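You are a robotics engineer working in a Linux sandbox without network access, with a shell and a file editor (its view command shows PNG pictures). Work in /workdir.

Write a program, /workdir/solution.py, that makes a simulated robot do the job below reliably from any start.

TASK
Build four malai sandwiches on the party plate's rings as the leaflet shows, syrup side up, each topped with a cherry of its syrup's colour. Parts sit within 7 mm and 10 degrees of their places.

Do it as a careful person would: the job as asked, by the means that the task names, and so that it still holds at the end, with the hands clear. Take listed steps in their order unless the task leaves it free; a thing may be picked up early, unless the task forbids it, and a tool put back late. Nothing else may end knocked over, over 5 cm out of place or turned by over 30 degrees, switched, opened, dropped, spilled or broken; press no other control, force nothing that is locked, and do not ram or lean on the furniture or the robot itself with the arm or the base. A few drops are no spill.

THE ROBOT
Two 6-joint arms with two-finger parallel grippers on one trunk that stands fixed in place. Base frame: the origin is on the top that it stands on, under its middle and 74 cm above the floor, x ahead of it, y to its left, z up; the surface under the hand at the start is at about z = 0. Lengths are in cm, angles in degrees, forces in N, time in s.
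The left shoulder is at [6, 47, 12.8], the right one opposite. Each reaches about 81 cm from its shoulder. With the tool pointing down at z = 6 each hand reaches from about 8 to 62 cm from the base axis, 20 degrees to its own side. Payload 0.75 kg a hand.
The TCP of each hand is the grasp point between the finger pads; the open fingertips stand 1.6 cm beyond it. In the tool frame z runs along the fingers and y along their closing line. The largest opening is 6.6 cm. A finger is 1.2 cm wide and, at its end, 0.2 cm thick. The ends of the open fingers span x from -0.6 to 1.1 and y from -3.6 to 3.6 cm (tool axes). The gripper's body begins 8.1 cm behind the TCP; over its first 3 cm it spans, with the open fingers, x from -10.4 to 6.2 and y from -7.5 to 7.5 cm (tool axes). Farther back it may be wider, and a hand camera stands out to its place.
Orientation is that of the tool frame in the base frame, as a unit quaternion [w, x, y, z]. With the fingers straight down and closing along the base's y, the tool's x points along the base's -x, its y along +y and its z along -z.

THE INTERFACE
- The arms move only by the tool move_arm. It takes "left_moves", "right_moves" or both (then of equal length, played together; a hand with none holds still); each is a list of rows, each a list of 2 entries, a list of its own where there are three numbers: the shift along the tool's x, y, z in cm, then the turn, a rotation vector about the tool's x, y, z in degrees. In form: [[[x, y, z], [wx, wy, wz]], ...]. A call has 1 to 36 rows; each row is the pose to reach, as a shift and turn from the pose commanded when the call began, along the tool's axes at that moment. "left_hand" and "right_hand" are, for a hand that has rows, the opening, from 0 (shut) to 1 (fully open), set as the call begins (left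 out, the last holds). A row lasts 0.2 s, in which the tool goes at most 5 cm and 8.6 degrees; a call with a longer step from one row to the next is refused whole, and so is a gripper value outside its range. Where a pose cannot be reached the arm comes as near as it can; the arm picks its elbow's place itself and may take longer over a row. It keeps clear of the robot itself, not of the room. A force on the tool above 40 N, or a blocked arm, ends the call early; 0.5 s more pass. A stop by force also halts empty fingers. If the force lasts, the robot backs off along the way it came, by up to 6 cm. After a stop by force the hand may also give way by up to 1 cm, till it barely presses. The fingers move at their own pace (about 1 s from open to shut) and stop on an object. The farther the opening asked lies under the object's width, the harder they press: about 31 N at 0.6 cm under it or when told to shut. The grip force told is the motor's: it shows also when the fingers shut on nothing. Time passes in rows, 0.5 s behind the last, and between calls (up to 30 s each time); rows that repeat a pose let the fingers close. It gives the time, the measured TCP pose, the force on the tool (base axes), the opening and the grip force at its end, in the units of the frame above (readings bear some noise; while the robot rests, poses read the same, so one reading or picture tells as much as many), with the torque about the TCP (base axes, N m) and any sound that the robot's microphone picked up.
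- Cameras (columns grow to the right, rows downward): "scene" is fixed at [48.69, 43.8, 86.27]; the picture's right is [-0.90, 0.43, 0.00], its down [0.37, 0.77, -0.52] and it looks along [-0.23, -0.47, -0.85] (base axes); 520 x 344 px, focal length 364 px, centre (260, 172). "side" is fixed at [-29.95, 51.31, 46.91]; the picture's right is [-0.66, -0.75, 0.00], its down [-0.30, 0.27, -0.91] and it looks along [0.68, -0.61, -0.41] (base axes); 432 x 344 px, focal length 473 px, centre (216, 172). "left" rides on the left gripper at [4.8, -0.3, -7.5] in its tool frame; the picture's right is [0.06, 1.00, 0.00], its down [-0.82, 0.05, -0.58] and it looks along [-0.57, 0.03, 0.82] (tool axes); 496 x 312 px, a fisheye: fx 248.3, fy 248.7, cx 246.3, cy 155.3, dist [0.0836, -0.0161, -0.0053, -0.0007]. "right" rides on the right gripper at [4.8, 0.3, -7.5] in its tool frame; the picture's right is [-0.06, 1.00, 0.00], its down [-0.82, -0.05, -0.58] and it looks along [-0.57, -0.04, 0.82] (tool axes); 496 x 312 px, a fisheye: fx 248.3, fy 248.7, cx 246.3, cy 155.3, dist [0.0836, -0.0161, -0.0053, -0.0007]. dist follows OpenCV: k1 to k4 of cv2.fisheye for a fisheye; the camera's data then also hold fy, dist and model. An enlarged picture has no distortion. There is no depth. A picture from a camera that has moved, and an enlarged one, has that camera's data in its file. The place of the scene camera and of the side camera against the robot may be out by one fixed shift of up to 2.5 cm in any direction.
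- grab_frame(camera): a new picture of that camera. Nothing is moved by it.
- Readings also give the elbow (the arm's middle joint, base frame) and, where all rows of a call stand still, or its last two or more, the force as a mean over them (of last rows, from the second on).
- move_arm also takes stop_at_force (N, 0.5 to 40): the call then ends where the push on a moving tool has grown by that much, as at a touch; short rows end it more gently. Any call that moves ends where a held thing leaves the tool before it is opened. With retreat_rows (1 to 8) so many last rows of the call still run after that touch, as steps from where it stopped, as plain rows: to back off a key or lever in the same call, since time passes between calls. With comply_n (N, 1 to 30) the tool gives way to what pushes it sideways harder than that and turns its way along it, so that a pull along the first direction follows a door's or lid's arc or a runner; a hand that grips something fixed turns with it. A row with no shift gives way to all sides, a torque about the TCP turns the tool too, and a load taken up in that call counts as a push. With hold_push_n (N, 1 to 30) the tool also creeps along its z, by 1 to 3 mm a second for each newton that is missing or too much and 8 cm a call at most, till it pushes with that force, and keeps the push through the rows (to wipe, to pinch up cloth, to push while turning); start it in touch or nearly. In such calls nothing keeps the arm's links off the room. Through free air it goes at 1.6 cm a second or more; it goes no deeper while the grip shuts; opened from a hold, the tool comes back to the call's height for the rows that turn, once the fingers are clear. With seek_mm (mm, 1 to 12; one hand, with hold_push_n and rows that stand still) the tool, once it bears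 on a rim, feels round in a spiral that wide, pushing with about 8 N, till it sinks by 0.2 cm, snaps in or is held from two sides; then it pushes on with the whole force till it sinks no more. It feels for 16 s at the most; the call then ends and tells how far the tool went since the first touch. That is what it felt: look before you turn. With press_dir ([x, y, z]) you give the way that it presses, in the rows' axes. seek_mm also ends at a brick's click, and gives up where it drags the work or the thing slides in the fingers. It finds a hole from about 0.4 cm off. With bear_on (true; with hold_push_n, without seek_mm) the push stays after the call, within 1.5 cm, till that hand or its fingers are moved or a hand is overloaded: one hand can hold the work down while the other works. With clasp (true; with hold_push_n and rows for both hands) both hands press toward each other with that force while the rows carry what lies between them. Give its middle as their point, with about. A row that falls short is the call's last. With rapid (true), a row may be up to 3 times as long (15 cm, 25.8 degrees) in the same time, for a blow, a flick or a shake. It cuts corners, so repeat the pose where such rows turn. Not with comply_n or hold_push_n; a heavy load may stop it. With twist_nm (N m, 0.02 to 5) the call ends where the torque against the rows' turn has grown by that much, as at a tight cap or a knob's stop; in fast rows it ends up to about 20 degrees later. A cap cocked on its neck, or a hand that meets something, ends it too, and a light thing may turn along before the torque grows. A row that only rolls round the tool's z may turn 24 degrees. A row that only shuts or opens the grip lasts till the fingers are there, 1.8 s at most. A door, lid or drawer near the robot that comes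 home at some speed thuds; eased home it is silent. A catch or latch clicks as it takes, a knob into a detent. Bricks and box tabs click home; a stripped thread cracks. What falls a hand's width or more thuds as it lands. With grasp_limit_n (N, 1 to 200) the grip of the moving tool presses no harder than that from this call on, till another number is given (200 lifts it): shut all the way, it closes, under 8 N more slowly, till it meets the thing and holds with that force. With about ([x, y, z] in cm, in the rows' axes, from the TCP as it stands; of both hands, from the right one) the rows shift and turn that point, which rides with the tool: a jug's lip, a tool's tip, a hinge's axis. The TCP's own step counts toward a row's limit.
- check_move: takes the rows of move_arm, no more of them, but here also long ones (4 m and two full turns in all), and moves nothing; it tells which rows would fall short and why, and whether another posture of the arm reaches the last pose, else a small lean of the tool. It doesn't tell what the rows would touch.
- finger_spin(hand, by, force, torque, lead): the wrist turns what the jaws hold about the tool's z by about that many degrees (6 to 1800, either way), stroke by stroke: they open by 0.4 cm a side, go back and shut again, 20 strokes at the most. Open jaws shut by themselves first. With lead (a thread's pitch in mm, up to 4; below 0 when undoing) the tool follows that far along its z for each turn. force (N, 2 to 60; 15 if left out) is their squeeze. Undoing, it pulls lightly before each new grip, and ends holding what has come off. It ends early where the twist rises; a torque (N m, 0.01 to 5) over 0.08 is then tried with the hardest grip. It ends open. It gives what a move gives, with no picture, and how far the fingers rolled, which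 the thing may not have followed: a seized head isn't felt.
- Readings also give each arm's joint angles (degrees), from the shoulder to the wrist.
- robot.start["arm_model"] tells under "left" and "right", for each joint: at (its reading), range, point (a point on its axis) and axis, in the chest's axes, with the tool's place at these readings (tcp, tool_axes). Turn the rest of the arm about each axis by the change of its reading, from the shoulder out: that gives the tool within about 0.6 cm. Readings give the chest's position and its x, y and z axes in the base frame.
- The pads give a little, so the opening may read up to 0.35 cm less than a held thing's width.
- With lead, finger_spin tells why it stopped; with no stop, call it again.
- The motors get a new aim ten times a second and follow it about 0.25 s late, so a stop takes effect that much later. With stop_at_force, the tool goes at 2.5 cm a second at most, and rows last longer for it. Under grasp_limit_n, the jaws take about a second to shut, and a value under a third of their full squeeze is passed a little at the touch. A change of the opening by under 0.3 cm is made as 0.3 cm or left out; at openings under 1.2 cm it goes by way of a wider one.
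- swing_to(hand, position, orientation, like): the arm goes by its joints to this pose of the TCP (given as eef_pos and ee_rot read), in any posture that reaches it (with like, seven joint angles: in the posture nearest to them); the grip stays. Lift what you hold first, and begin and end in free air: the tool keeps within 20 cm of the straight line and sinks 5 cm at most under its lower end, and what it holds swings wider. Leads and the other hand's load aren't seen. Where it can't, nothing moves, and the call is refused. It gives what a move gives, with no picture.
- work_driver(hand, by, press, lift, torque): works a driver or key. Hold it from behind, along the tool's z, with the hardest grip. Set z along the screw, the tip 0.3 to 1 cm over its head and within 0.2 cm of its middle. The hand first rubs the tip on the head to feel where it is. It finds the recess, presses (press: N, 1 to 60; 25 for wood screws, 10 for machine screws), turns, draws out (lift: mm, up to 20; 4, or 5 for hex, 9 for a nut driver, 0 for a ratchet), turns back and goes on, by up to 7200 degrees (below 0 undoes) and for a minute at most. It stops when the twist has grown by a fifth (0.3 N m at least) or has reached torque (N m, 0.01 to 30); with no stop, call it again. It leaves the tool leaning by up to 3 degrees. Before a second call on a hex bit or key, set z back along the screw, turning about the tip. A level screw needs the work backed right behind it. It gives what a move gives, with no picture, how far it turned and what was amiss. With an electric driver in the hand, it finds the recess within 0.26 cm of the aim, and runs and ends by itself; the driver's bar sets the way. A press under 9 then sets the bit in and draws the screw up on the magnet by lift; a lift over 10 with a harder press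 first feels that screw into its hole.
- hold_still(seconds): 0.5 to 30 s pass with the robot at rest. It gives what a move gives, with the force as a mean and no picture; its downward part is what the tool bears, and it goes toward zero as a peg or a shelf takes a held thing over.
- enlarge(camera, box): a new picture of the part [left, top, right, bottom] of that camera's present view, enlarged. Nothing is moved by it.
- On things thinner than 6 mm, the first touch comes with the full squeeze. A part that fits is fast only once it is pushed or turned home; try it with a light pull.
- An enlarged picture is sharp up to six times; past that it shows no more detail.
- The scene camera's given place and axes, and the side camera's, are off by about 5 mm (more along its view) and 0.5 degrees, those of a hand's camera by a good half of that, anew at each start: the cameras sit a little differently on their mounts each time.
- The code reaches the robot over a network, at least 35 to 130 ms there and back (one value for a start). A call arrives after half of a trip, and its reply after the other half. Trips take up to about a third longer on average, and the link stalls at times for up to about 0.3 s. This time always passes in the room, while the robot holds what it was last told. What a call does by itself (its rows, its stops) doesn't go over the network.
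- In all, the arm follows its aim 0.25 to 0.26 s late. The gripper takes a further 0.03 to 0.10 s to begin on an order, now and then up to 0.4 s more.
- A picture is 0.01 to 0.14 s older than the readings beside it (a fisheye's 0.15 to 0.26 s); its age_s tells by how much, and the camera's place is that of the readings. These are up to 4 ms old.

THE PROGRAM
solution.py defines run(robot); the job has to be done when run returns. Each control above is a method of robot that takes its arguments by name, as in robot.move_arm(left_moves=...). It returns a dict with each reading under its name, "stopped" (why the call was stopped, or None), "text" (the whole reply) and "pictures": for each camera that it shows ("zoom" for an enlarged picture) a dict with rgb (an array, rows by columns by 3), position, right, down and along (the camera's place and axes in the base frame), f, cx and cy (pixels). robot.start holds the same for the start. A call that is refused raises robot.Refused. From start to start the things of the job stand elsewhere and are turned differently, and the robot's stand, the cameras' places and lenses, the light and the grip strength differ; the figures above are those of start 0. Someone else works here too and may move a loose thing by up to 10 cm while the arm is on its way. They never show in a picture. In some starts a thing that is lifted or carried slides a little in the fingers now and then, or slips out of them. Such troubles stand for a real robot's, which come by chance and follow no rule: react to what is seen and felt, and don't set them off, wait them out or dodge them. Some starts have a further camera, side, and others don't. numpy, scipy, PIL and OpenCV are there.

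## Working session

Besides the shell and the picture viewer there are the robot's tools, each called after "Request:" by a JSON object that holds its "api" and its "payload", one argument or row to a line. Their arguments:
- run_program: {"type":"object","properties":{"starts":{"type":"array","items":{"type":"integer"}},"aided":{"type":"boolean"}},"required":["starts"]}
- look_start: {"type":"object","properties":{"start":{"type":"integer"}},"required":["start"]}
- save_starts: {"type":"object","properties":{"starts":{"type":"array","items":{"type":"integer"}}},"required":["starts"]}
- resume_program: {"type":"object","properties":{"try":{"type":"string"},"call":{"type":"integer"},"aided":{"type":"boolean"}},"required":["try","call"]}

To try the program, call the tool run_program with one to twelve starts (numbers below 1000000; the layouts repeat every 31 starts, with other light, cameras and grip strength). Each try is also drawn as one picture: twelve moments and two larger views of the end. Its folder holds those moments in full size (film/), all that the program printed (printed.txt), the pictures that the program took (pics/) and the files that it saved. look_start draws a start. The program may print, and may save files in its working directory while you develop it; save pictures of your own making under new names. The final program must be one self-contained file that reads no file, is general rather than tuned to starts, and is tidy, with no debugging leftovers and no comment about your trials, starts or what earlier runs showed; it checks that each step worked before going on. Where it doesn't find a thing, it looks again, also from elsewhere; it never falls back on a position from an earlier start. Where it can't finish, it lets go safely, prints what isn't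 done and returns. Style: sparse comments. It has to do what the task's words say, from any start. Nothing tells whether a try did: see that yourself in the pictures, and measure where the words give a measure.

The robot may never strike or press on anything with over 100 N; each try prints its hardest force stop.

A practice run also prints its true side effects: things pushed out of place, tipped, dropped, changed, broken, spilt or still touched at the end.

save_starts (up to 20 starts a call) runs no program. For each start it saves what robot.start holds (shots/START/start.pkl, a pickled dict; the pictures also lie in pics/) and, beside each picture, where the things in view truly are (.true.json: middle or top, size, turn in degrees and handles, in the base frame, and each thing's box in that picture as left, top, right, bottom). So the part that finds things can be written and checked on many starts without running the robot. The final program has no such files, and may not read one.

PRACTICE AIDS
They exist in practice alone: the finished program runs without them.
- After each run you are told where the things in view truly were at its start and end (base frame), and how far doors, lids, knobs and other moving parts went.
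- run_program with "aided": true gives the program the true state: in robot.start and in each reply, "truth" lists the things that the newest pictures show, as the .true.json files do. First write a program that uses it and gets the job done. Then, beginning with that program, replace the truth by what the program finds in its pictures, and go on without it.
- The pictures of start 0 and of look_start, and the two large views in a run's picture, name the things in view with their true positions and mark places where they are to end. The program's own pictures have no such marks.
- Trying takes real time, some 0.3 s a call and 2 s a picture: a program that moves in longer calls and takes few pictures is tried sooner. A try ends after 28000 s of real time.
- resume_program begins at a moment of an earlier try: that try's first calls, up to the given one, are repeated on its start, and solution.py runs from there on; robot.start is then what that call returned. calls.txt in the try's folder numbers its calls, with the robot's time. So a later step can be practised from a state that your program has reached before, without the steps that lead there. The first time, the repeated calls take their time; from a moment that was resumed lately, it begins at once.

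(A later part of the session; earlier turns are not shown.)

```bash
cd /workdir && cat solution.py
```

```text
"""Builds four malai sandwiches on the party plate, guided by the hand cameras."""
from contextlib import suppress

import cv2
import numpy as np
from scipy.optimize import linear_sum_assignment
from scipy.spatial.transform import Rotation

UP = np.array([0.0, 0.0, 1.0])

# Parts, in cm: radius, height, and the (radius, height) profile of the outline that is fitted.
RADIUS = {"red": 2.7, "green": 2.7, "cheese": 2.5, "bread": 2.7, "red cherry": 1.0, "green cherry": 1.0}
HEIGHT = {"red": 1.2, "green": 1.2, "cheese": 0.9, "bread": 1.2, "red cherry": 1.6, "green cherry": 1.6}
PALE = {"cheese", "bread"}
SYRUP = [(2.55, 1.0), (2.48, 1.2)]
CHERRY = [(0.965 * np.cos(a), 0.7 + 0.965 * np.sin(a)) for a in np.linspace(-0.7, 1.2, 12)]
PROFILE = {"red": SYRUP, "green": SYRUP, "red cherry": CHERRY, "green cherry": CHERRY,
           "cheese": [(2.38, 0.0), (2.48, 0.15), (2.48, 0.75), (2.38, 0.9)],
           "bread": [(2.5, 0.0), (2.7, 0.3), (2.7, 0.9), (2.5, 1.2)]}

# The plate in its own frame; x points away from the robot.
RINGS = np.array([[4.7, 4.7], [4.7, -4.7], [-4.7, 4.7], [-4.7, -4.7]])
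RING_NAMES = ["far left", "far right", "near left", "near right"]
RING_RADIUS, PLATE_FLOOR, TRAY_FLOOR = 3.25, 0.5, 0.4
BLUE_HALF, PLATE_HALF, RIM_HEIGHT = 10.88, 11.8, 1.62

# The leaflet's steps, ring by ring.
LAYERS = [["red", "green", "green", "red"], ["cheese"] * 4, ["bread"] * 4,
          ["red cherry", "green cherry", "green cherry", "red cherry"]]
LEVELS = PLATE_FLOOR + np.cumsum([0] + [HEIGHT[layer[0]] - 0.03 for layer in LAYERS])

# The end of a finger in the tool frame.
TIP_Z, TIP_X, FULL_OPEN = 1.6, (-0.11, 0.92), 6.6
# Force limits of the grip, in N: soft food dents from about 7 on.
GRIP_LIMITS, FIRM_GRIP = (3.0, 4.5, 6.0), 2.9


def rotm(v):
    return Rotation.from_rotvec(v).as_matrix()


def rotv(R):
    return Rotation.from_matrix(R).as_rotvec()


def from_quat(q):
    return Rotation.from_quat([q[1], q[2], q[3], q[0]]).as_matrix()


def from_axes(x, y, z):
    return Rotation.from_matrix(np.array([x, y, z], float).T).as_matrix()


def unit(v):
    return v / (np.linalg.norm(v, axis=-1, keepdims=True) + 1e-12)


def dist(a, b):
    return float(np.hypot(a[0] - b[0], a[1] - b[1]))


def wrap(a, period=2 * np.pi):
    return (a + period / 2) % period - period / 2


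def squircle(half, angle):
    c, s = np.cos(angle), np.sin(angle)
    r = half / (np.abs(c) ** 5 + np.abs(s) ** 5) ** 0.2
    return np.stack([r * c, r * s], -1)


class View:
    """A picture with its camera's place (pos) and axes (the columns of R)."""

    def __init__(self, pic):
        self.rgb = np.asarray(pic["rgb"], np.float32)
        self.pos = np.array(pic["position"], float)
        self.R = from_axes(pic["right"], pic["down"], pic["along"])
        self.f = np.array([pic["f"], pic.get("fy", pic["f"])])
        self.c = np.array([pic["cx"], pic["cy"]])
        self.k = pic.get("dist")
        self.free = np.ones(self.rgb.shape[:2], np.float32)

    def project(self, X):
        C = (X - self.pos) @ self.R
        r = np.hypot(C[..., 0], C[..., 1]) + 1e-9
        t = np.arctan2(r, C[..., 2])
        if self.k is None:
            scale = np.tan(np.minimum(t, 1.4))
        else:
            scale = t * np.polyval([*self.k[::-1], 1.0], np.minimum(t * t, 1.7))
        return C[..., :2] * (scale / r)[..., None] * self.f + self.c

    def scale(self, X):
        """Pixels to the centimetre at these points."""
        return self.f[0] / np.linalg.norm(X - self.pos, axis=-1)

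    def sample(self, X):
        """Colours at a two-dimensional array of points, and which of them are in sight."""
        uv = self.project(X).astype(np.float32)
        rgb = cv2.remap(self.rgb, uv, None, cv2.INTER_LINEAR, borderMode=cv2.BORDER_REPLICATE)
        return rgb, cv2.remap(self.free, uv, None, cv2.INTER_LINEAR) > 0.99

    def plan(self, centre, half, z, step):
        """The level plane at height z as seen from above: its points, their colours, and which are in sight."""
        g = np.arange(-half, half + 1e-6, step)
        X = np.stack(np.meshgrid(centre[0] + g, centre[1] + g, [z], indexing="ij"), -1)[:, :, 0]
        rgb, seen = self.sample(X)
        ray = X - self.pos
        return X, rgb, seen & (-ray[..., 2] > 0.42 * np.linalg.norm(ray, axis=-1))

    def hide(self, outline):
        cv2.fillPoly(self.free, [np.round(outline).astype(np.int32)], 0)
        cv2.polylines(self.free, [np.round(outline).astype(np.int32)], True, 0, 7)

    def hide_fingers(self, p, R, width):
        for side in (-1, 1):
            edge = np.array([[-1.7, 0, -6], [TIP_X[0], 0, TIP_Z], [TIP_X[1], 0, TIP_Z], [1.6, 3.6, -2.8], [2.4, 9, -5]])
            edge[:, 1] = side * (edge[:, 1] + width / 2)
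            edge = np.vstack([np.linspace(a, b, 8) for a, b in zip(edge, edge[1:])])
            uv = self.project(p + edge @ R.T)
            far = self.c[0] + side * 1000
            self.hide(np.vstack([uv, [[far, uv[-1, 1]], [far, 1000], [uv[0, 0], 1000]]]))


def find_edges(view, X, along, outward, reach, score):
    """Searches across a model outline. Gives the normals of its sight planes, the edge points and their strength."""
    N = unit(np.cross(along, X - view.pos))
    N *= np.sign((N * outward).sum(1))[:, None]
    pixel = 1 / view.scale(X)
    steps = np.arange(-2 * reach - 16, 2 * reach + 17) / 2
    rgb, seen = view.sample(X[:, None] + N[:, None] * (pixel[:, None] * steps)[..., None])
    s = score(cv2.GaussianBlur(rgb, (9, 1), 1.5), pixel)
    s = np.where(cv2.erode(seen.astype(np.uint8), np.ones((1, 9), np.uint8)) > 0, s, 0)[:, 15:-15]
    best = s[:, 1:-1].argmax(1) + 1
    a, b, c = (s[np.arange(len(X)), best + i] for i in (-1, 0, 1))
    offset = steps[15 + best] + 0.25 * (a - c) / np.minimum(a - 2 * b + c, -1e-6)
    strength = np.where((a > 0) & (c > 0) & (b >= a) & (b >= c), b, 0)
    return N, X + N * (pixel * np.clip(offset, -reach, reach))[:, None], strength


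def rigid_step(gain, X, N, found, weight, centre, prior, scale):
    """Robust shift and turn about centre that bring X onto the found edges; also misses in pixels and information."""
    A = np.c_[N, np.cross(X - centre, N)][:, :len(prior[0])] * gain[:, None]
    b = ((found - X) * N).sum(1) * gain
    aim, stiff = prior[0], 1 / np.square(prior[1])
    x = np.zeros(len(aim))
    for s in scale * np.array([4, 2, 1.5, 1, 1]):
        w = weight / (1 + ((b - A @ x) / s) ** 2) ** 2
        info = (A.T * w) @ A
        x = np.linalg.solve(info + np.diag(stiff), (A.T * w) @ b + stiff * aim)
    return x, b - A @ x, info


def shifted(a, n):
    return np.roll(a, -n, axis=1)


def fall(a):
    return shifted(a, -2) - shifted(a, 2)


def blueness(rgb):
    return (rgb[..., 2] - rgb[..., 0]) / (rgb[..., 2] + rgb[..., 0] + 20)


def camera_shift(view):
    """How far a camera, given in the tool frame, sits off its stated place, judged by the open fingertips."""
    X, along, outward = [], [], []
    for side in (-1, 1):
        low, top = (np.array([x, side * (FULL_OPEN / 2 + 0.04), TIP_Z]) for x in TIP_X)
        for start, way, out in ((low, top - low, [0, -side, 0]), (low, [-0.2, 0, -1.2], [0, -side, 0]),
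                                (top, [0, side * 0.92, -0.8], [1, 0, 0])):
            X += [start + np.array(way) * u for u in np.linspace(0.15, 0.85, 12)]
            along += [way] * 12
            outward += [out] * 12
    X, along, outward = (np.array(a, float) for a in (X, along, outward))
    N = unit(np.cross(along, X - view.pos))
    N *= np.sign((N * outward).sum(1))[:, None]
    grid = np.mgrid[-1.2:1.21:0.08, -1.2:1.21:0.08, -0.9:0.91:0.3].reshape(3, -1).T[:, None]
    inner, outer = (np.log(view.sample(X[::3] + grid + N[::3] * d)[0].max(-1) + 20) for d in (-0.1, 0.1))
    t = grid[np.clip(outer - inner, -0.6, 0.6).sum(1).argmax(), 0]
    for reach in (4, 3, 2, 2):
        N, found, strength = find_edges(view, X + t, along, outward, reach, lambda rgb, _: -fall(rgb.sum(-1)))
        step, miss, _ = rigid_step(view.scale(X + t), X + t, N, found, 1.0 * (strength > 20), t, (-t, np.ones(3)), 1.0)
        t = t + step
    return -t, np.mean((strength > 20) & (np.abs(miss) < 0.8))


def plate_outline():
    a, b = np.arange(48) * np.pi / 24, np.arange(160) * np.pi / 80
    radial = np.tile(np.c_[np.cos(a), np.sin(a), 0 * a], (4, 1))
    rings = np.repeat(np.c_[RINGS, [PLATE_FLOOR] * 4], len(a), 0) + RING_RADIUS * radial
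    rim = np.c_[squircle(BLUE_HALF, b), 0 * b + RIM_HEIGHT]
    along = np.vstack([np.cross(UP, radial), unit(np.roll(rim, -1, 0) - np.roll(rim, 1, 0))])
    return np.vstack([rings, rim]), along, np.arange(len(along)) < len(rings)


def fit_plate(view, centre, R, reaches):
    """Fits the rings and the rim. Gives the plate's centre, axes and their information, or None."""
    model, tangent, is_ring = plate_outline()

    def score(rgb, pixel):
        red, blue = rgb[..., 0], (blueness(rgb) > 0.13) & (rgb[..., 2] > 50)
        n = np.clip(np.round(0.3 / pixel + 3), 4, 15).astype(int)[:, None]
        i, j = np.arange(len(red))[:, None], np.arange(red.shape[1])
        a, b = np.maximum(j - n, 0), np.minimum(j + n, j[-1])
        line = (red - (red[i, a] + red[i, b]) / 2) * (blue[i, a] & blue[i, b] & (red > np.maximum(red[i, a], red[i, b]) + 8))
        rim = -fall(red) * (shifted(blue, -5) & ~shifted(blue, 5) & (shifted(red, 5) > 90))
        return np.where(is_ring[:, None], line, rim)

    start, turned = centre, np.zeros(3)
    for reach in reaches:
        X, along = centre + model @ R.T, tangent @ R.T
        N, found, strength = find_edges(view, X, along, np.cross(along, R[:, 2]), reach, score)
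        prior = (np.r_[start - centre, -turned], np.array([3, 3, 1, 0.05, 0.05, 0.3]) / max(1, reach / 4))
        x, miss, info = rigid_step(view.scale(X), X, N, found, 1.0 * (strength > 12), centre, prior, max(0.8, reach / 4))
        centre, R, turned = centre + x[:3], rotm(x[3:]) @ R, turned + x[3:]
    good = (strength > 12) & (np.abs(miss) < 1)
    seen = view.sample(X[None])[1][0]
    if good[is_ring].sum() < 12 or good[~is_ring].sum() < 15 or good.sum() < max(48, 0.38 * seen.sum()):
        return None
    if R[2, 2] < np.cos(0.2) or abs(centre[2]) > 3:
        return None
    return centre, R, info


def spot_plate(view):
    """Rough centre and axes of the plate, from its blue face."""
    X, rgb, seen = view.plan((30, 0), 50, 1.0, 0.5)
    face = np.where((blueness(rgb) > 0.13) & (rgb[..., 2] > 50), 1, -1).astype(np.float32) * seen
    g = np.mgrid[-14:14.1:0.5, -14:14.1:0.5]
    best = (0, None, None)
    for yaw in np.radians(np.arange(-45, 45, 5)):
        size = np.hypot(*g) / np.linalg.norm(squircle(1, np.arctan2(g[1], g[0]) - yaw), axis=-1)
        kernel = np.where(size < 7.5, 0.3, np.where(size < BLUE_HALF, 1, np.where(size < 13, -1, 0)))
        match = cv2.filter2D(face, -1, kernel.astype(np.float32), borderType=cv2.BORDER_CONSTANT)
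        match[cv2.blur(np.maximum(face, 0), (35, 35)) < 0.2] = 0
        i = np.unravel_index(match.argmax(), match.shape)
        if match[i] > best[0]:
            best = (match[i], X[i] - UP, rotm(UP * yaw))
    return best[1:] if best[0] > 300 else None


def alike(a, b):
    return a == b or {a, b} == PALE


def chroma(rgb):
    """Red against green, green against blue, and brightness, all as logarithms."""
    r, g, b = np.moveaxis(np.log(rgb + 10), -1, 0)
    return r - g, g - b, g


def edge_score(kind, rgb, top_edge):
    """How sharply, along rows that lead out of a part, its own colour gives way to another."""
    r, g, b = np.moveaxis(rgb, -1, 0)
    if kind.startswith("red"):
        return fall(np.maximum(r - g, 0) + np.minimum(b - g, 0) / 2)
    if kind.startswith("green"):
        return fall(np.maximum(g - np.maximum(r, b), -5) + np.maximum(g - b, 0) / 2)
    if kind == "cheese":
        return fall(np.maximum(np.minimum(r, g) - b, 0))
    # Bread is a little warmer than the trays and brighter on top, but paler than cheese and syrup.
    redness, yellowness, light = chroma(rgb)
    warm = np.clip(yellowness + np.minimum(redness, 0), -0.1, 0.35)
    vivid = np.maximum(0.68 * g - b - 3, 0) + np.maximum(0.68 * r - g - 3, 0)
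    return fall(280 * warm + 140 * top_edge * light - 2 * np.maximum(b - r, 0) - 12 * vivid)


def outline(view, kind, base, R):
    """Points of a part's silhouette, with the directions along and out of it."""
    a = np.arange(64) * np.pi / 32
    out = np.c_[np.cos(a), np.sin(a), 0 * a] @ R.T
    along = np.cross(R[:, 2], out)
    rims = np.array([base + r * out + h * R[:, 2] for r, h in PROFILE[kind]])
    N = unit(np.cross(along, rims.mean(0) - view.pos))
    N *= np.sign((N * out).sum(1))[:, None]
    return rims[(unit(rims - view.pos) * N).sum(-1).argmax(0), np.arange(len(a))], along, out


def part_edges(view, kind, base, R, reach, far_side=False):
    """The edges within reach of a part's outline, as rigid_step takes them."""
    X, along, out = outline(view, kind, base, R)
    top_edge = np.clip(0.5 + 4 * (unit(X - view.pos) * out).sum(1), 0, 1)
    used = top_edge >= 0.6 * far_side
    X, along, out, top_edge = X[used], along[used], out[used], top_edge[used, None]
    span = max(2, int(reach * view.scale(base) + 0.5))
    N, found, strength = find_edges(view, X, along, out, span, lambda rgb, _: edge_score(kind, rgb, top_edge))
    return view.scale(X), X, N, found, np.clip(strength / (np.percentile(strength, 40) + 3), 0, 1) ** 2 * (strength > 3)


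def agreement_of(edges, miss):
    return np.mean((edges[-1] > 0.1) & (np.abs(miss) < np.clip(0.08 * edges[0].mean(), 0.8, 1.8)))


def fit_part(view, kind, base, R=np.eye(3), slack=(4, 4, 2), reach=0.7, stacked=False):
    """Fits a part's outline. Gives the middle of its underside and the share of the outline that agrees.

    A stacked part keeps its height, and its near side, where the layers below show, is left out.
    """
    start, slack = base, np.array((2, 2, 0.02) if stacked else slack)
    for near in reach * np.array([1, 0.6, 0.3, 0.2, 0.1]):
        edges = part_edges(view, kind, base, R, near, stacked and kind in PALE)
        x, miss, _ = rigid_step(*edges, base, (start - base, slack), max(1.2, near * view.scale(base) / 3))
        base = base + x
    return base, agreement_of(edges, miss)


def fit_leaning(views, kind, base, stacked=False):
    """Fits the place and the lean of a part to one or more views. Gives its base, its axes and the agreement."""
    leans = [] if stacked or "cherry" in kind else [0.4 * np.array([np.cos(a), np.sin(a), 0]) for a in np.arange(5) * 0.4 * np.pi]
    slack = np.repeat([1, 0.1 if leans else 0.001], 3)
    far_side, fits = stacked and kind in PALE, []
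    for lean in [np.zeros(3)] + leans:
        R = rotm(lean)
        at = base + UP - R[:, 2]
        for near in (1.2, 0.9, 0.6, 0.4, 0.25, 0.15, 0.1, 0.1):
            edges = [np.concatenate(a) for a in zip(*(part_edges(view, kind, at, R, near, far_side) for view in views))]
            x, miss, _ = rigid_step(*edges, at, (np.zeros(6), slack), max(1.2, near * edges[0].mean() / 3))
< truncated lines 321-931 >
...:
        """(cost, arm, first ring to go to). A part too far for one arm halts on another ring and is taken anew."""
        if part.kind != LAYERS[self.layer][ring]:
            return np.inf, None, ring
        routes = [(*self.cheapest(part, self.top_of(ring)), ring)]
        for other in range(4) if routes[0][0] > 6 + 3 * part.failures else []:
            halt = self.top_of(other)
            if other != ring and self.stacks[other] < len(LAYERS) and not self.obstacle(halt):
                cost, arm = self.cheapest(part, halt)
                cost += self.cheapest(Part(part.kind, halt), self.top_of(ring))[0] + 3
                routes.append((cost + 5 * (self.stacks[other] - self.layer), arm, other))
        return min(routes, key=lambda route: route[0])

    def next_move(self):
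        """(arm, part, ring, whether it stays there): strays on the plate come first, then the hardest. Or None."""
        rings = [ring for ring in range(4) if self.stacks[ring] == self.layer]
        parts = [part for part in self.loose if part.kind in LAYERS[self.layer] and part.failures < 5]
        routes = [[self.route(part, ring) for ring in rings] for part in parts]
        costs = np.array([[min(route[0], 1000) for route in row] for row in routes]).reshape(len(parts), len(rings))
        for i, part in enumerate(parts):
            if self.over_plate(part.base):
                costs[i] += [dist(part.base, self.top_of(ring)) / 4 - 100 for ring in rings]
        moves = []
        for i, j in zip(*linear_sum_assignment(costs)):
            cost, arm, stop = routes[i][j]
            if np.isfinite(cost) and self.obstacle(self.top_of(stop)) in (None, parts[i]):
                moves.append((abs(costs[i, j]), (arm, parts[i], stop, stop == rings[j])))
        return max(moves, key=lambda move: move[0])[1] if moves else None

    def choose_grasp(self, arm, part, target, extra=0):
        """The attitudes of the best option that doesn't bring the hand against the robot itself."""
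        nearer = 0.7 * unit((arm.shoulder - part.base) * [1, 1, 0])
        for _, take, put in self.options(arm, part, target, extra):
            way = [part.watch_point(*take) + nearer, part.grasp_point(*take) + nearer]
            if dist(part.base, arm.shoulder) > 26 or arm.can_reach(way, *take):
                return take, put
        raise Blocked("no grasp is in reach")

    # Picking and placing

    def check_part(self, arm, part, target):
        """Looks at a level part from near. Gives the view, or None if the part isn't there."""
        take, _ = self.choose_grasp(arm, part, target)
        self.travel(arm, part.watch_point(*take), *take, FULL_OPEN)
        view = self.see(arm)
        if part in self.list_parts(arm, view):
            return view
        base, agreement = self.measure(view, part)
        if agreement < 0.5 or np.linalg.norm(base - part.base) > 1.5 or self.is_stacked(Part(part.kind, base)):
            return None
        part.base = base
        return view if alike(name_part(view, base, "cherry" in part.kind), part.kind) else None

    def study_part(self, arm, part):
        """Measures a part's height and lean from three sides. Gives the last view, or None if the part isn't there."""
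        views = [view for turn in (-0.9, 0.9, 0) if (view := self.look_at(arm, part.base, 9, turn))]
        stacked = self.stack_under(part) is not None
        kinds = [part.kind] if stacked else [kind for kind in RADIUS if alike(kind, part.kind)]
        fits = [(*fit_leaning(views, kind, part.base, stacked), kind) for kind in kinds if views]
        base, axes, agreement, kind = max(fits, key=lambda fit: fit[2] + 0.1 * (fit[3] == part.kind), default=[0] * 4)
        if agreement < 0.45 or self.is_stacked(Part(kind, base)):
            return None
        part.kind, part.base, part.floor = kind, base, max(base[2], 0)
        part.axes = axes if axes[2, 2] < np.cos(0.1) else np.eye(3)
        return views[-1]

    def pick(self, arm, part, target):
        """Takes a part up. Gives where its base is in the tool frame and the attitude to put it down in, or None."""
        kind = part.kind
        part.failures += 1
        view = self.study_part(arm, part) if part.may_lean else self.check_part(arm, part, target)
        part.may_lean = True
        if view is None:
            self.loose.remove(part)
            self.refuted.append(part.base)
        if view is None or part.kind != kind:
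            return None
        headings = arm.bearing(part.base) + TURNS
        extra = 12 * crowding(view, part, headings) + self.stack_cost(part, headings)
        for failed in part.tried:
            extra += 4 * np.exp(-(wrap(headings - failed, np.pi) / 0.25) ** 2)
        take, put = self.choose_grasp(arm, part, target, extra)
        if dist(arm.pose()[0], part.watch_point(*take)) > 1.5 or abs(wrap(attitude(arm.pose()[1])[0] - take[0])) > 0.3:
            self.travel(arm, part.watch_point(*take), *take)
        for _ in range(4):
            arm.go(part.grasp_point(*take, HEIGHT[kind] + 1.2), *take, opening_for(kind), pace=1.0)
            base, agreement = self.measure(self.see(arm), part)
            if agreement < (0.5 if self.stack_under(part) is None else 0.6):
                return None
            part.base = base
            if dist(part.grasp_point(*take, HEIGHT[kind] + 1.2), arm.pose()[0]) < 0.35:
                break
        part.tried.append(take[0])
        if arm.lower(part.grasp_point(*take), *take) > 0.35:
            return None
        arm.pinch()
        p, R = arm.pose()
        if not holds(arm, kind):
            # Fingers that stall early have met the floor; fingers that shut have passed over the part.
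            part.clearance = np.clip(part.clearance + 0.2 * np.sign(arm.width - 2 * RADIUS[kind]), -0.1, 0.55)
            arm.grip(opening_for(kind))
            return None
        self.grasp = p, *take
        return ((part.base - p) @ R) * [1, 0, 1], *put

    def find_in_hand(self, arm, view, kind, hold):
        """Where the held part's base now is in the tool frame."""
        if not holds(arm, kind):
            raise Blocked("the part left the fingers")
        p, R = arm.pose()
        squeeze = max(0, 1 - (arm.width + 0.1) / (2 * RADIUS[kind])) * ("cherry" not in kind)
        shape = np.eye(3) - squeeze * np.outer(R[:, 1], R[:, 1])
        base, agreement = fit_part(view, kind, p + R @ hold, shape, slack=(0.5, 0.5, 0.2), reach=0.6)
        return (base - p) @ R if agreement > 0.4 else hold

    def put(self, arm, part, ring, hold, heading, tilt):
        """Carries the held part to a ring, measures both there and sets it down."""
        R = tool_axes(heading, tilt)
        height = self.carry_height(part.base, self.top_of(ring)) + RADIUS[part.kind] * np.sin(part.lean())
        self.rise(arm, height - (R @ hold)[2])
        plate_seen, back, taken = False, 0, hold
        for _ in range(6):
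            # Where too little of the plate shows from over the ring, it is measured from farther back.
            aside = back * (R[:, 0] * [1, 1, 0] + UP * 0.6)
            arm.go(np.r_[self.top_of(ring)[:2], height] - R @ hold + aside, heading, tilt)
            view = self.see(arm)
            hold = self.find_in_hand(arm, view, part.kind, hold)
            plate_seen |= view is self.plate_view
            if plate_seen and dist(self.top_of(ring), arm.pose()[0] + arm.pose()[1] @ hold) < 0.5:
                break
            back = 0 if plate_seen else min(back + 6, 12)
        else:
            raise Blocked("the ring is not found under the part")
        # Fingertips that touch the layer below drag it as they open, and a part that has slid may hang askew.
        gap = max(0.35 + (R @ hold)[2] - tip_level(R), 0.4 * (part.lean() > 0 or hold[2] - taken[2] > 0.35))
        if arm.lower(self.top_of(ring) - R @ hold + UP * gap, heading, tilt) > 0.6:
            raise Blocked("the part does not come down")
        self.release(arm, part.kind)

    def release(self, arm, kind):
        arm.grip(opening_for(kind))
        self.grasp = None
        self.rise(arm, arm.pose()[0][2] + 3)

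    def put_back(self, arm, part):
        """Takes a part that is still in the fingers back to where it lay, and opens them."""
        with suppress(Blocked):
            self.rise(arm, 4.5 + max(self.stacks))
            arm.grip(0)
            if holds(arm, part.kind):
                p, heading, tilt = self.grasp
                self.travel(arm, np.r_[p[:2], 6.5 + 0.8 * max(self.stacks)], heading, tilt)
                arm.lower(p + UP * 0.2, heading, tilt)
        self.release(arm, part.kind)

    def transfer(self, arm, part, ring, stays):
        """Brings one part to a ring. Whatever goes wrong, the list of loose parts is brought up to date."""
        self.take_turn(arm)
        try:
            if held := self.pick(arm, part, self.top_of(ring)):
                self.loose.remove(part)
                self.refuted.clear()
                self.put(arm, part, ring, *held)
                self.tries[self.layer, ring] += stays
                tolerance = 0.4 if self.tries[self.layer, ring] < 3 else 0.55
                self.stacks[ring] += self.is_placed(arm, ring, part.kind, tolerance if stays else -1)
                return
        except Blocked:
            if self.grasp:
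                self.put_back(arm, part)
                here = arm.pose()[0]
                self.recover(arm, (here + 0.2 * (part.base - here)) * [1, 1, 0])
                self.look_around(arm, self.top_of(ring))
                return
        if part not in self.recover(arm, part.base) and part in self.loose:
            self.loose.remove(part)
            self.recover(arm, part.base)

    def is_placed(self, arm, ring, kind, tolerance):
        """Whether the part on top of a ring lies in its place; if not, it is listed as loose."""
        base = self.locate(arm, ring, kind)
        if base is None:
            self.recover(arm, self.top_of(ring))
            return False
        if dist(base, self.top_of(ring)) > tolerance:
            self.loose.append(Part(kind, base))
            self.loose[-1].may_lean = False
        return dist(base, self.top_of(ring)) <= tolerance

    def recover(self, arm, spot):
        """Looks round a spot, from several sides until no part is lost. Gives the parts seen."""
        seen = []
        for away, turn in ((10, 0), (17, 0), (11, 1), (11, -1)):
            seen += self.look_around(arm, spot, away, turn)
            if not self.lost_kinds():
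                break
        return seen

    # The whole job

    def survey(self, arm):
        for x, y, z, heading, tilt in SURVEY:
            if view := self.visit(arm, np.array([x, y * arm.side, z], float), np.radians(heading * arm.side), np.radians(tilt)):
                self.list_parts(arm, view)

    def find_plate(self, arm):
        for x, y in ((30, 0), (30, -12), (30, 12), (20, 0), (40, 0)):
            if self.plate is None:
                self.look_at(arm, np.array([x, y, 0.0]), 18)
        if self.plate is None:
            raise Blocked("the plate is not found")

    def calibrate(self, arm):
        """Shows the plate to an arm's camera from three sides."""
        good = 0
        for back, z, turn, tilt in ((9, 12, 0.6, 0.25), (10, 14, 0, 0), (8, 10, -0.5, 0.25), (6, 15, 0.3, 0.1), (10, 11, -0.3, 0.1)):
            centre = self.plate[0] * [1, 1, 0]
            p = centre + back * unit((arm.shoulder - centre) * [1, 1, 0]) + UP * z
            if view := self.visit(arm, p, arm.bearing(centre) + turn * arm.side, tilt):
                self.list_parts(arm, view)
                good += view is self.plate_view
            if good == 3:
                break
        if not good:
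            raise Blocked(f"the {arm.name} camera does not find the plate")

    def prepare(self):
        for arm in self.arms:
            self.see(arm)
            self.park(arm)
        for arm in self.arms[::-1]:
            self.survey(arm)
            self.find_plate(arm)
            self.calibrate(arm)
        left, right = (arm.state[7:9].copy() for arm in self.arms)
        if dist(left, right) < 3:
            for arm in self.arms:
                arm.agree_on((left + right) / 2)
            self.plate = self.plate[0] + np.r_[self.busy.shift, 0], self.plate[1]
        self.fence = max([part.base[0] + 5 for part in self.loose if "cherry" not in part.kind] + [self.plate[0][0] + 14])
        self.loose = [part for part in self.loose if part.base[0] < self.fence]
        for part in self.loose:
            part.may_lean = False

    def search(self):
        """Looks over the whole table, from nearer and nearer, until there is a part to move."""
        for away, step in ((18, 15), (11, 10)):
            spots = [np.array([x, y, 0.0]) for x in np.arange(8, self.fence - 3, step) for y in np.arange(-50, 46, step)]
            for arm in sorted(self.arms, key=lambda arm: arm is not self.busy):
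                mine = [spot for spot in spots if (spot[1] - self.plate[0][1]) * arm.side > -step / 2
                        and dist(spot, arm.shoulder) > 17 and dist(spot, (0, 0)) > 15]
                while mine:
                    mine.sort(key=lambda spot: dist(spot, arm.pose()[0]))
                    spot = mine.pop(0)
                    if self.look_around(arm, spot, 11 if self.over_plate(spot, 2) else away) and (move := self.next_move()):
                        return move
            self.refuted.clear()
        raise Blocked("a part is not found or can't be taken")

    def review(self):
        """Looks at the top of every sandwich again, and takes back what isn't in its place."""
        for ring, kind in enumerate(LAYERS[self.layer]):
            self.stacks[ring] -= 1
            self.stacks[ring] += self.is_placed(self.busy, ring, kind, 0.6)

    def build(self):
        self.prepare()
        for _ in range(48):
            arm, part, ring, stays = self.next_move() or self.search()
            self.transfer(arm, part, ring, stays)
            if min(self.stacks) > self.layer:
                self.review()
            if min(self.stacks) == len(LAYERS):
                return
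            if min(self.stacks) > self.layer:
                self.loose = [part for part in self.loose if part.kind not in LAYERS[self.layer] or not self.over_plate(part.base)]
                self.layer += 1
        raise Blocked("too many tries")

    def finish(self):
        """Clears the hands away and tells what is left to do."""
        if self.busy:
            with suppress(Blocked):
                self.park(self.busy)
        for ring, n in enumerate(self.stacks):
            if n < len(LAYERS):
                print(f"Not done: the {RING_NAMES[ring]} sandwich lacks", ", ".join(layer[ring] for layer in LAYERS[n:]))


def run(robot):
    job = Job(robot)
    try:
        job.build()
    except Blocked as reason:
        print("Stopped:", reason)
    job.finish()
```

```bash
cd /workdir && sed -n 318,640p solution.py
```

```text
        for near in (1.2, 0.9, 0.6, 0.4, 0.25, 0.15, 0.1, 0.1):
            edges = [np.concatenate(a) for a in zip(*(part_edges(view, kind, at, R, near, far_side) for view in views))]
            x, miss, _ = rigid_step(*edges, at, (np.zeros(6), slack), max(1.2, near * edges[0].mean() / 3))
            at, R = at + x[:3], rotm(x[3:]) @ R
        lean = np.arccos(min(R[2, 2], 1))
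        if lean < 0.9 and at[2] - RADIUS[kind] * np.sin(lean) > -0.7:
            fits.append((at, rotm(lean * unit(np.cross(UP, R[:, 2]))), agreement_of(edges, miss)))
    return max(fits, key=lambda fit: fit[2] + 0.3 * fit[1][2, 2], default=(base, np.eye(3), 0))


def face_colour(view, base, radius, height):
    """Redness and yellowness of a part's top, glare left aside."""
    _, rgb, seen = view.plan(base, 0.6 * radius, base[2] + height, radius / 10)
    if seen.mean() < 0.5:
        return None
    redness, yellowness, light = chroma(rgb[seen])
    strong = np.abs(redness) + yellowness >= np.median(np.abs(redness) + yellowness)
    return np.median(redness[strong]), np.median(yellowness[strong]), np.exp(np.median(light))


def name_part(view, base, small):
    """The kind of a part by its colour. In bright light cheese is as pale as bread, and its size decides."""
    colour = face_colour(view, base, 0.95 if small else 2.55, 1.0)
    if colour is None:
        return None
    redness, yellowness, light = colour
    if redness > 0.42 and yellowness < 0.75 * redness:
        return "red cherry" if small else "red"
    if redness < -0.17 and yellowness > 0.3:
        return "green cherry" if small else "green"
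    if small or not -0.1 < redness < 0.36 or yellowness < 0.03 or light < 80:
        return None
    lead = (yellowness - np.interp(light, [150, 200, 240], [0.43, 0.32, 0.24])) / 0.05
    if abs(lead) < 2:
        fitted, agreement = fit_part(view, "cheese", base, slack=(4, 4, 4))
        lead += (agreement > 0.5) * np.clip(2 - 50 * (fitted[2] - 0.3) / view.pos[2], -1.5, 2)
    return "cheese" if lead > 0 else "bread"


def crowding(view, part, headings):
    """How much stands where the fingertips would come down, judged by sharp edges round the part."""
    X, _, out = outline(view, part.kind, part.base, part.axes)
    gaps = np.arange(0.42, 1.6, 0.06)
    Y = X[:, None] + out[:, None] * gaps[:, None]
    rgb, seen = view.sample(Y)
    image = cv2.GaussianBlur(view.rgb, (0, 0), 0.8) - cv2.GaussianBlur(view.rgb, (0, 0), 2.0)
    detail = np.abs(cv2.remap(image, view.project(Y).astype(np.float32), None, cv2.INTER_LINEAR)).max(-1)
    edge = seen * detail / (rgb.max(-1) + 40)
    near = (np.clip((edge - 0.018) / 0.03, 0, 1) * np.interp(gaps, [0.4, 1.0, 1.6], [1, 0.6, 0.05])).max(1)
    near = near + np.roll(near, len(near) // 2)
    off = wrap(headings[:, None] + np.pi / 2 - np.arctan2(out[:, 1], out[:, 0]))
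    weight = np.exp(-(off * (RADIUS[part.kind] + 0.6) / 0.9) ** 2)
    return weight @ near / weight.sum(1)


class Part:
    """A part that lies somewhere: base is the middle of its underside, doubt how far its height may be out."""

    def __init__(self, kind, base, doubt=0.2, axes=np.eye(3)):
        self.kind, self.base, self.doubt, self.axes = kind, base, doubt, axes
        self.floor, self.clearance = TRAY_FLOOR, 0.3 if "cherry" in kind else 0.15
        self.may_lean = True
        self.failures, self.tried = 0, []

    def lean(self):
        return np.arccos(min(self.axes[2, 2], 1))

    def slope(self, heading):
        """How steeply the part rises toward a heading."""
        return -np.arcsin(self.axes[0, 2] * np.cos(heading) + self.axes[1, 2] * np.sin(heading))

    def grasp_point(self, heading, tilt, above=0):
        """Where the TCP holds the part, with the fingertips just above its underside."""
        R = tool_axes(heading, tilt - self.slope(heading))
        pad = R @ [0.3, 0, TIP_Z - 0.4]
        return self.base + self.axes @ [-pad[0], -pad[1], self.clearance + above - tip_level(R)]

    def watch_point(self, heading, tilt):
        return self.grasp_point(heading, tilt) - 6.5 * tool_axes(heading, tilt)[:, 2]


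def round_patches(view, centre, half, z):
    """Patches at about this height that are warmer or brighter than all round them, and whether they are small."""
    step = 0.25
    X, rgb, seen = view.plan(centre, half, z + 0.9, step)
    redness, yellowness, light = chroma(cv2.GaussianBlur(rgb, (0, 0), 0.8))
    warmth, light = np.maximum(redness, yellowness), np.where(seen, light, np.nan)
    ways = [np.array([np.cos(a), np.sin(a)]) for a in np.arange(12) * np.pi / 6]
    for radius, gap, shine, least in ((2.55, 0.85, 0.1, 0.02), (2.55, 0.5, 0.7, 0.01), (0.95, 0.85, 0.1, 0.15)):
        padded, n = np.pad(warmth + shine * light, 16, constant_values=np.nan), len(warmth)
        inner, outer = ([padded[i:i + n, j:j + n] for i, j in (16 + np.round(w * r / step).astype(int) for w in ways)]
                        for r in (0.62 * radius, radius + gap))
        drop = np.sort(np.array(inner) - np.array(outer), axis=0)
        score = np.nan_to_num(drop[1] + 0.3 * drop[6]) * (drop[1] > least) * ~np.isnan(drop[8])
        score = cv2.GaussianBlur(score.astype(np.float32), (0, 0), 1.2)
        peaks = np.argwhere((score >= cv2.dilate(score, np.ones((11, 11)))) & (score > least))
        for i, j in sorted(peaks, key=lambda ij: -score[tuple(ij)])[:24]:
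            yield X[i, j] - UP * 0.9, radius < 2


def spot_parts(view, centre, half, z, lost=()):
    """The parts in sight within a square: patches whose outline has the right size. Those of a lost kind may lean."""
    parts = []
    for rough, small in round_patches(view, centre, half, z):
        if not small and any(dist(rough, part.base) < 1 for part in parts):
            continue
        if not (kind := name_part(view, rough, small)):
            continue
        axes, (base, agreement) = np.eye(3), fit_part(view, kind, rough, slack=(4, 4, 4))
        if agreement > 0.4 and (better := name_part(view, base, small)) not in (None, kind):
            kind, (base, agreement) = better, fit_part(view, better, base, slack=(4, 4, 4))
        ray = base - view.pos
        doubt = 0.1 + 0.002 * (ray @ ray) / RADIUS[kind]
        if agreement < 0.6 or not -0.5 - doubt < base[2] < z + 2.1 + doubt:
            kind = next((other for other in lost if alike(kind, other)), None)
            if small or kind is None:
                continue
            base, axes, agreement = fit_leaning([view], kind, rough)
            if agreement < 0.65 or base[2] > z + 3:
                continue
        elif doubt > 0.45 and base[2] < 0.5 + doubt:
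            base = base + ray * (TRAY_FLOOR - base[2]) / ray[2]
        if not any(dist(base, part.base) < 2 and (not small or part.kind in kind) for part in parts):
            parts.append(Part(kind, base, doubt, axes))
    return parts


class Blocked(Exception):
    """The arm did not get where it was sent."""


def tool_axes(heading, tilt):
    """Fingers down with a level closing line, leaning by tilt toward the heading."""
    return rotm(UP * heading) @ rotm([0, -tilt, 0]) @ np.diag([-1.0, 1.0, -1.0])


def attitude(R):
    """The heading and tilt of a tool's axes."""
    return np.arctan2(-R[0, 1], R[1, 1]), np.arcsin(-R[2, 0])


def tip_level(R):
    """The height of the fingertips' lowest corner against the TCP."""
    return min((R @ [x, 0, TIP_Z])[2] for x in TIP_X)


def skew(v):
    return np.cross(np.eye(3), v)


class Arm:
    """One arm with its camera. Poses are true ones: the joints' zero errors are learnt from views of the plate."""

    JOINTS = [0, 1, 3, 4, 5, 6]

    def __init__(self, robot, name):
        self.robot, self.name = robot, name
        start = robot.start
        model, chest = start["arm_model"][name], np.array(start["chest position"])
        self.q0 = np.radians(model["at"])[self.JOINTS]
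        self.points = np.array(model["point"])[self.JOINTS] + chest
        self.axes = unit(np.array(model["axis"])[self.JOINTS])
        self.p0, self.R0 = np.array(model["tcp"]) + chest, from_axes(*model["tool_axes"])
        self.shoulder = self.points[1]
        self.side = np.sign(self.shoulder[1])
        # Filter state: six joint offsets, a height offset, and the plate's x, y and yaw.
        self.state = np.zeros(10)
        self.cov = np.diag(np.r_[np.radians([1.2, 0.7, 0.7, 2.5, 1.5, 2.5]), 0.2, 50, 50, 1] ** 2)
        self.shift = np.zeros(2)
        self.read(start)
        self.q_sent, self.in_step = self.q, False
        self.trim = np.zeros((2, 6))
        self.limit = GRIP_LIMITS[0]
        camera = View(start["pictures"][name])
        p, R, _ = self.fk(self.q)
        self.cam_pos, self.cam_R = (camera.pos - p) @ R, R.T @ camera.R
        self.cam_shifts = []

    def fk(self, q):
        R, t, axes, points = np.eye(3), np.zeros(3), [], []
        for axis, point, M in zip(self.axes, self.points, rotm(self.axes * (q - self.q0)[:, None])):
            axes.append(R @ axis)
            points.append(R @ point + t)
            t, R = t + R @ (point - M @ point), R @ M
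        p = R @ self.p0 + t
        return p, R @ self.R0, np.vstack([np.cross(axes, p - np.array(points)).T, np.array(axes).T])

    def ik(self, p, R, q):
        for _ in range(40):
            a, B, J = self.fk(q)
            miss = np.r_[p - a, rotv(R @ B.T)]
            if np.abs(miss).max() < 1e-4:
                break
            step = np.linalg.solve(J.T @ J + 1e-5 * np.eye(6), J.T @ miss)
            q = q + step * min(1, 0.3 / np.abs(step).max())
        return q

    def read(self, reply):
        self.width, self.squeeze = reply[self.name + "_grip_width"], reply[self.name + "_grip_force"]
        self.q = self.ik(np.array(reply[self.name + "_eef_pos"]), from_quat(reply[self.name + "_ee_rot"]),
                         np.radians(reply[self.name + "_joint angles"])[self.JOINTS])

    def pose(self):
        p, R, _ = self.fk(self.q + self.state[:6])
        return p + np.r_[self.shift, self.state[6]], R

    def joints_for(self, p, R, near):
        return self.ik(p - np.r_[self.shift, self.state[6]], R, near + self.state[:6]) - self.state[:6]

    def aim_camera(self, view):
        p, R = self.pose()
        shift = np.median(self.cam_shifts, 0) if self.cam_shifts else 0
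        view.pos, view.R = p + R @ (self.cam_pos + shift), R @ self.cam_R

    def look(self):
        view = View(self.robot.grab_frame(camera=self.name)["pictures"][self.name])
        if len(self.cam_shifts) < 5 and self.width > FULL_OPEN - 0.1:
            view.pos, view.R = self.cam_pos, self.cam_R
            shift, agreement = camera_shift(view)
            if agreement > 0.7:
                self.cam_shifts.append(shift)
        self.aim_camera(view)
        view.hide_fingers(*self.pose(), self.width)
        return view

    def learn(self, centre, axes, info):
        """Kalman update from a plate fit: the plate lies level on the table."""
        p, _, J = self.fk(self.q + self.state[:6])
        if self.cov[7, 7] > 100:
            self.state[7:] = *centre[:2], rotv(axes)[2]
            self.update(J[:2] @ np.eye(6, 10), -J[:2] @ self.state[:6], 0.4 ** 2 * np.eye(2), keep=True)
        lever = np.block([[np.eye(3), -skew(centre - p)], [np.zeros((3, 3)), np.eye(3)]])
        H = np.c_[lever @ J, np.eye(6)[:, 2], -np.eye(6)[:, [0, 1, 5]]]
        miss = np.r_[np.r_[self.state[7:9], 0] - centre, rotv(rotm(UP * self.state[9]) @ axes.T)]
        noise = np.linalg.inv(info + 1e-3 * np.eye(6)) + (lever * np.repeat([0.1, 0.004], 3) ** 2) @ lever.T
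        if miss @ np.linalg.solve(H @ self.cov @ H.T + noise, miss) > 25:
            self.cov[7:, 7:] += np.diag([25, 25, 0.1])
        self.update(H, miss, noise)

    def update(self, H, miss, noise, keep=False):
        gain = self.cov @ H.T @ np.linalg.inv(H @ self.cov @ H.T + noise)
        if not keep:
            self.state = self.state + gain @ miss
        self.cov = self.cov - gain @ H @ self.cov

    def agree_on(self, centre):
        """Shifts this arm's frame so that the plate lies there in it."""
        self.shift = self.shift + centre - self.state[7:9]
        self.state[7:9] = centre

    def bearing(self, p):
        return np.arctan2(p[1] - self.shoulder[1], p[0] - self.shoulder[0])

    def strain(self, p, heading, tilt):
        """How awkward poses are: stretched out, folded up, elbow swung past the base, or wrist twisted."""
        hand, upper, fore = (np.linalg.norm(a - b) for a, b in ((self.p0, self.points[4]), self.points[1:3], self.points[[2, 4]]))
        tool = np.array([np.sin(tilt) * np.cos(heading), np.sin(tilt) * np.sin(heading), -np.cos(tilt) + 0 * heading])
        x, y, z = (p[i] - self.shoulder[i] - hand * tool[i] for i in range(3))
        r, d = np.hypot(x, y), np.sqrt(x * x + y * y + z * z)
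        bend = np.degrees(np.arccos(np.clip((d * d - upper ** 2 - fore ** 2) / (2 * upper * fore), -1, 1)))
        lift = np.arctan2(z, r) + np.arccos(np.clip((d * d + upper ** 2 - fore ** 2) / (2 * upper * d), -1, 1))
        back = upper * np.cos(lift + 0.2) * y / r * self.side
        slope = lift - np.radians(bend)
        pitch = np.degrees(np.arccos(np.cos(slope) * (x * tool[0] + y * tool[1]) / r + np.sin(slope) * tool[2]))
        twist = np.degrees(np.abs(wrap(heading - np.arctan2(y, x))))
        excess = (38 - bend) / 10, (14 - r) / 2, (back - 8) / 2, (32 - pitch) / 8, (pitch - 108) / 6
        cost = (twist / 70) ** 2 + sum(np.maximum(e, 0) ** 2 for e in excess)
        return np.where((bend < 20) | (r < 10) | (back > 13.5) | (pitch > 120) | (twist > 115), np.inf, cost)

    def dead_band(self, q):
        """How far each joint's command must lead it to move it down or up, against friction and weight."""
        r = dist(self.fk(q)[0], self.shoulder)
        band = np.radians([[-0.2, -0.35 - 0.043 * r, -0.9, -0.12, -0.3, -0.3], [0.2, 0.95 - 0.024 * r, 0.15, 0.12, 0.3, 0.3]])
        return np.sort(band + self.trim, axis=0)

    def row_to(self, q):
        (p0, R0, _), (p, R, _) = self.fk(self.q_sent), self.fk(q)
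        return [((p - p0) @ R0).tolist(), np.degrees(rotv(R0.T @ R)).tolist()]

    def path(self, p, heading, tilt, pace):
        """Joint angles along an eased straight line that keeps its distance from the arm's own base."""
        p0, R0 = self.pose()
        heading0, tilt0 = attitude(R0)
        heading0 = self.bearing(p0) + wrap(heading0 - self.bearing(p0))
        heading = self.bearing(p) + wrap(heading - self.bearing(p))
        rest = rotv(tool_axes(heading0, tilt0).T @ R0)
        turn = np.degrees(np.hypot(heading - heading0, tilt - tilt0))
        n = int(np.clip(np.ceil(max(np.linalg.norm(p - p0) / pace, turn / 3.5)), 3, 34))
        q, path = self.q, []
        for u in (1 - np.cos(np.linspace(0, np.pi, n + 1)[1:])) / 2:
            at = p0 + (p - p0) * u
            least = min(28, (1 - u) * dist(p0, self.shoulder) + u * dist(p, self.shoulder))
            at[:2] += unit((at - self.shoulder)[:2]) * max(0, least - dist(at, self.shoulder))
            R = tool_axes(heading0 + (heading - heading0) * u, tilt0 + (tilt - tilt0) * u) @ rotm(rest * (1 - u))
            q = self.joints_for(at, R, q)
            path.append(q)
        return path

    def can_reach(self, points, heading, tilt):
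        path = self.path(points[0], heading, tilt, 5)[-1:]
        for p in points[1:]:
            path.append(self.joints_for(p, tool_axes(heading, tilt), path[-1]))
        reply = self.robot.check_move(**{self.name + "_moves": [self.row_to(q) for q in path]})
        return not any("fall short" in key for key in reply)

    def follow(self, aims, opening):
        """Commands these joint angles in turn, in steps and calls as short as the robot wants them."""
        steps, last = [], self.q_sent
        for q in aims:
            (p0, R0, _), (p, R, _) = self.fk(last), self.fk(q)
            steps += list(np.linspace(last, q, 2 + int(max(np.linalg.norm(p - p0) / 4.5, np.linalg.norm(rotv(R0.T @ R)) / 0.135)))[1:])
            last = q
        for i in range(0, len(steps), 36):
            order = {self.name + "_moves": [self.row_to(q) for q in steps[i:i + 36]], "grasp_limit_n": self.limit}
            if opening is not None:
                order[self.name + "_hand"] = min(1.0, opening / FULL_OPEN)
            try:
                reply = self.robot.move_arm(**order)
            except self.robot.Refused as refusal:
                raise Blocked(str(refusal)) from refusal
            self.read(reply)
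            self.q_sent = steps[i:i + 36][-1]
            if reply["stopped"] or any("short" in key for key in reply):
```

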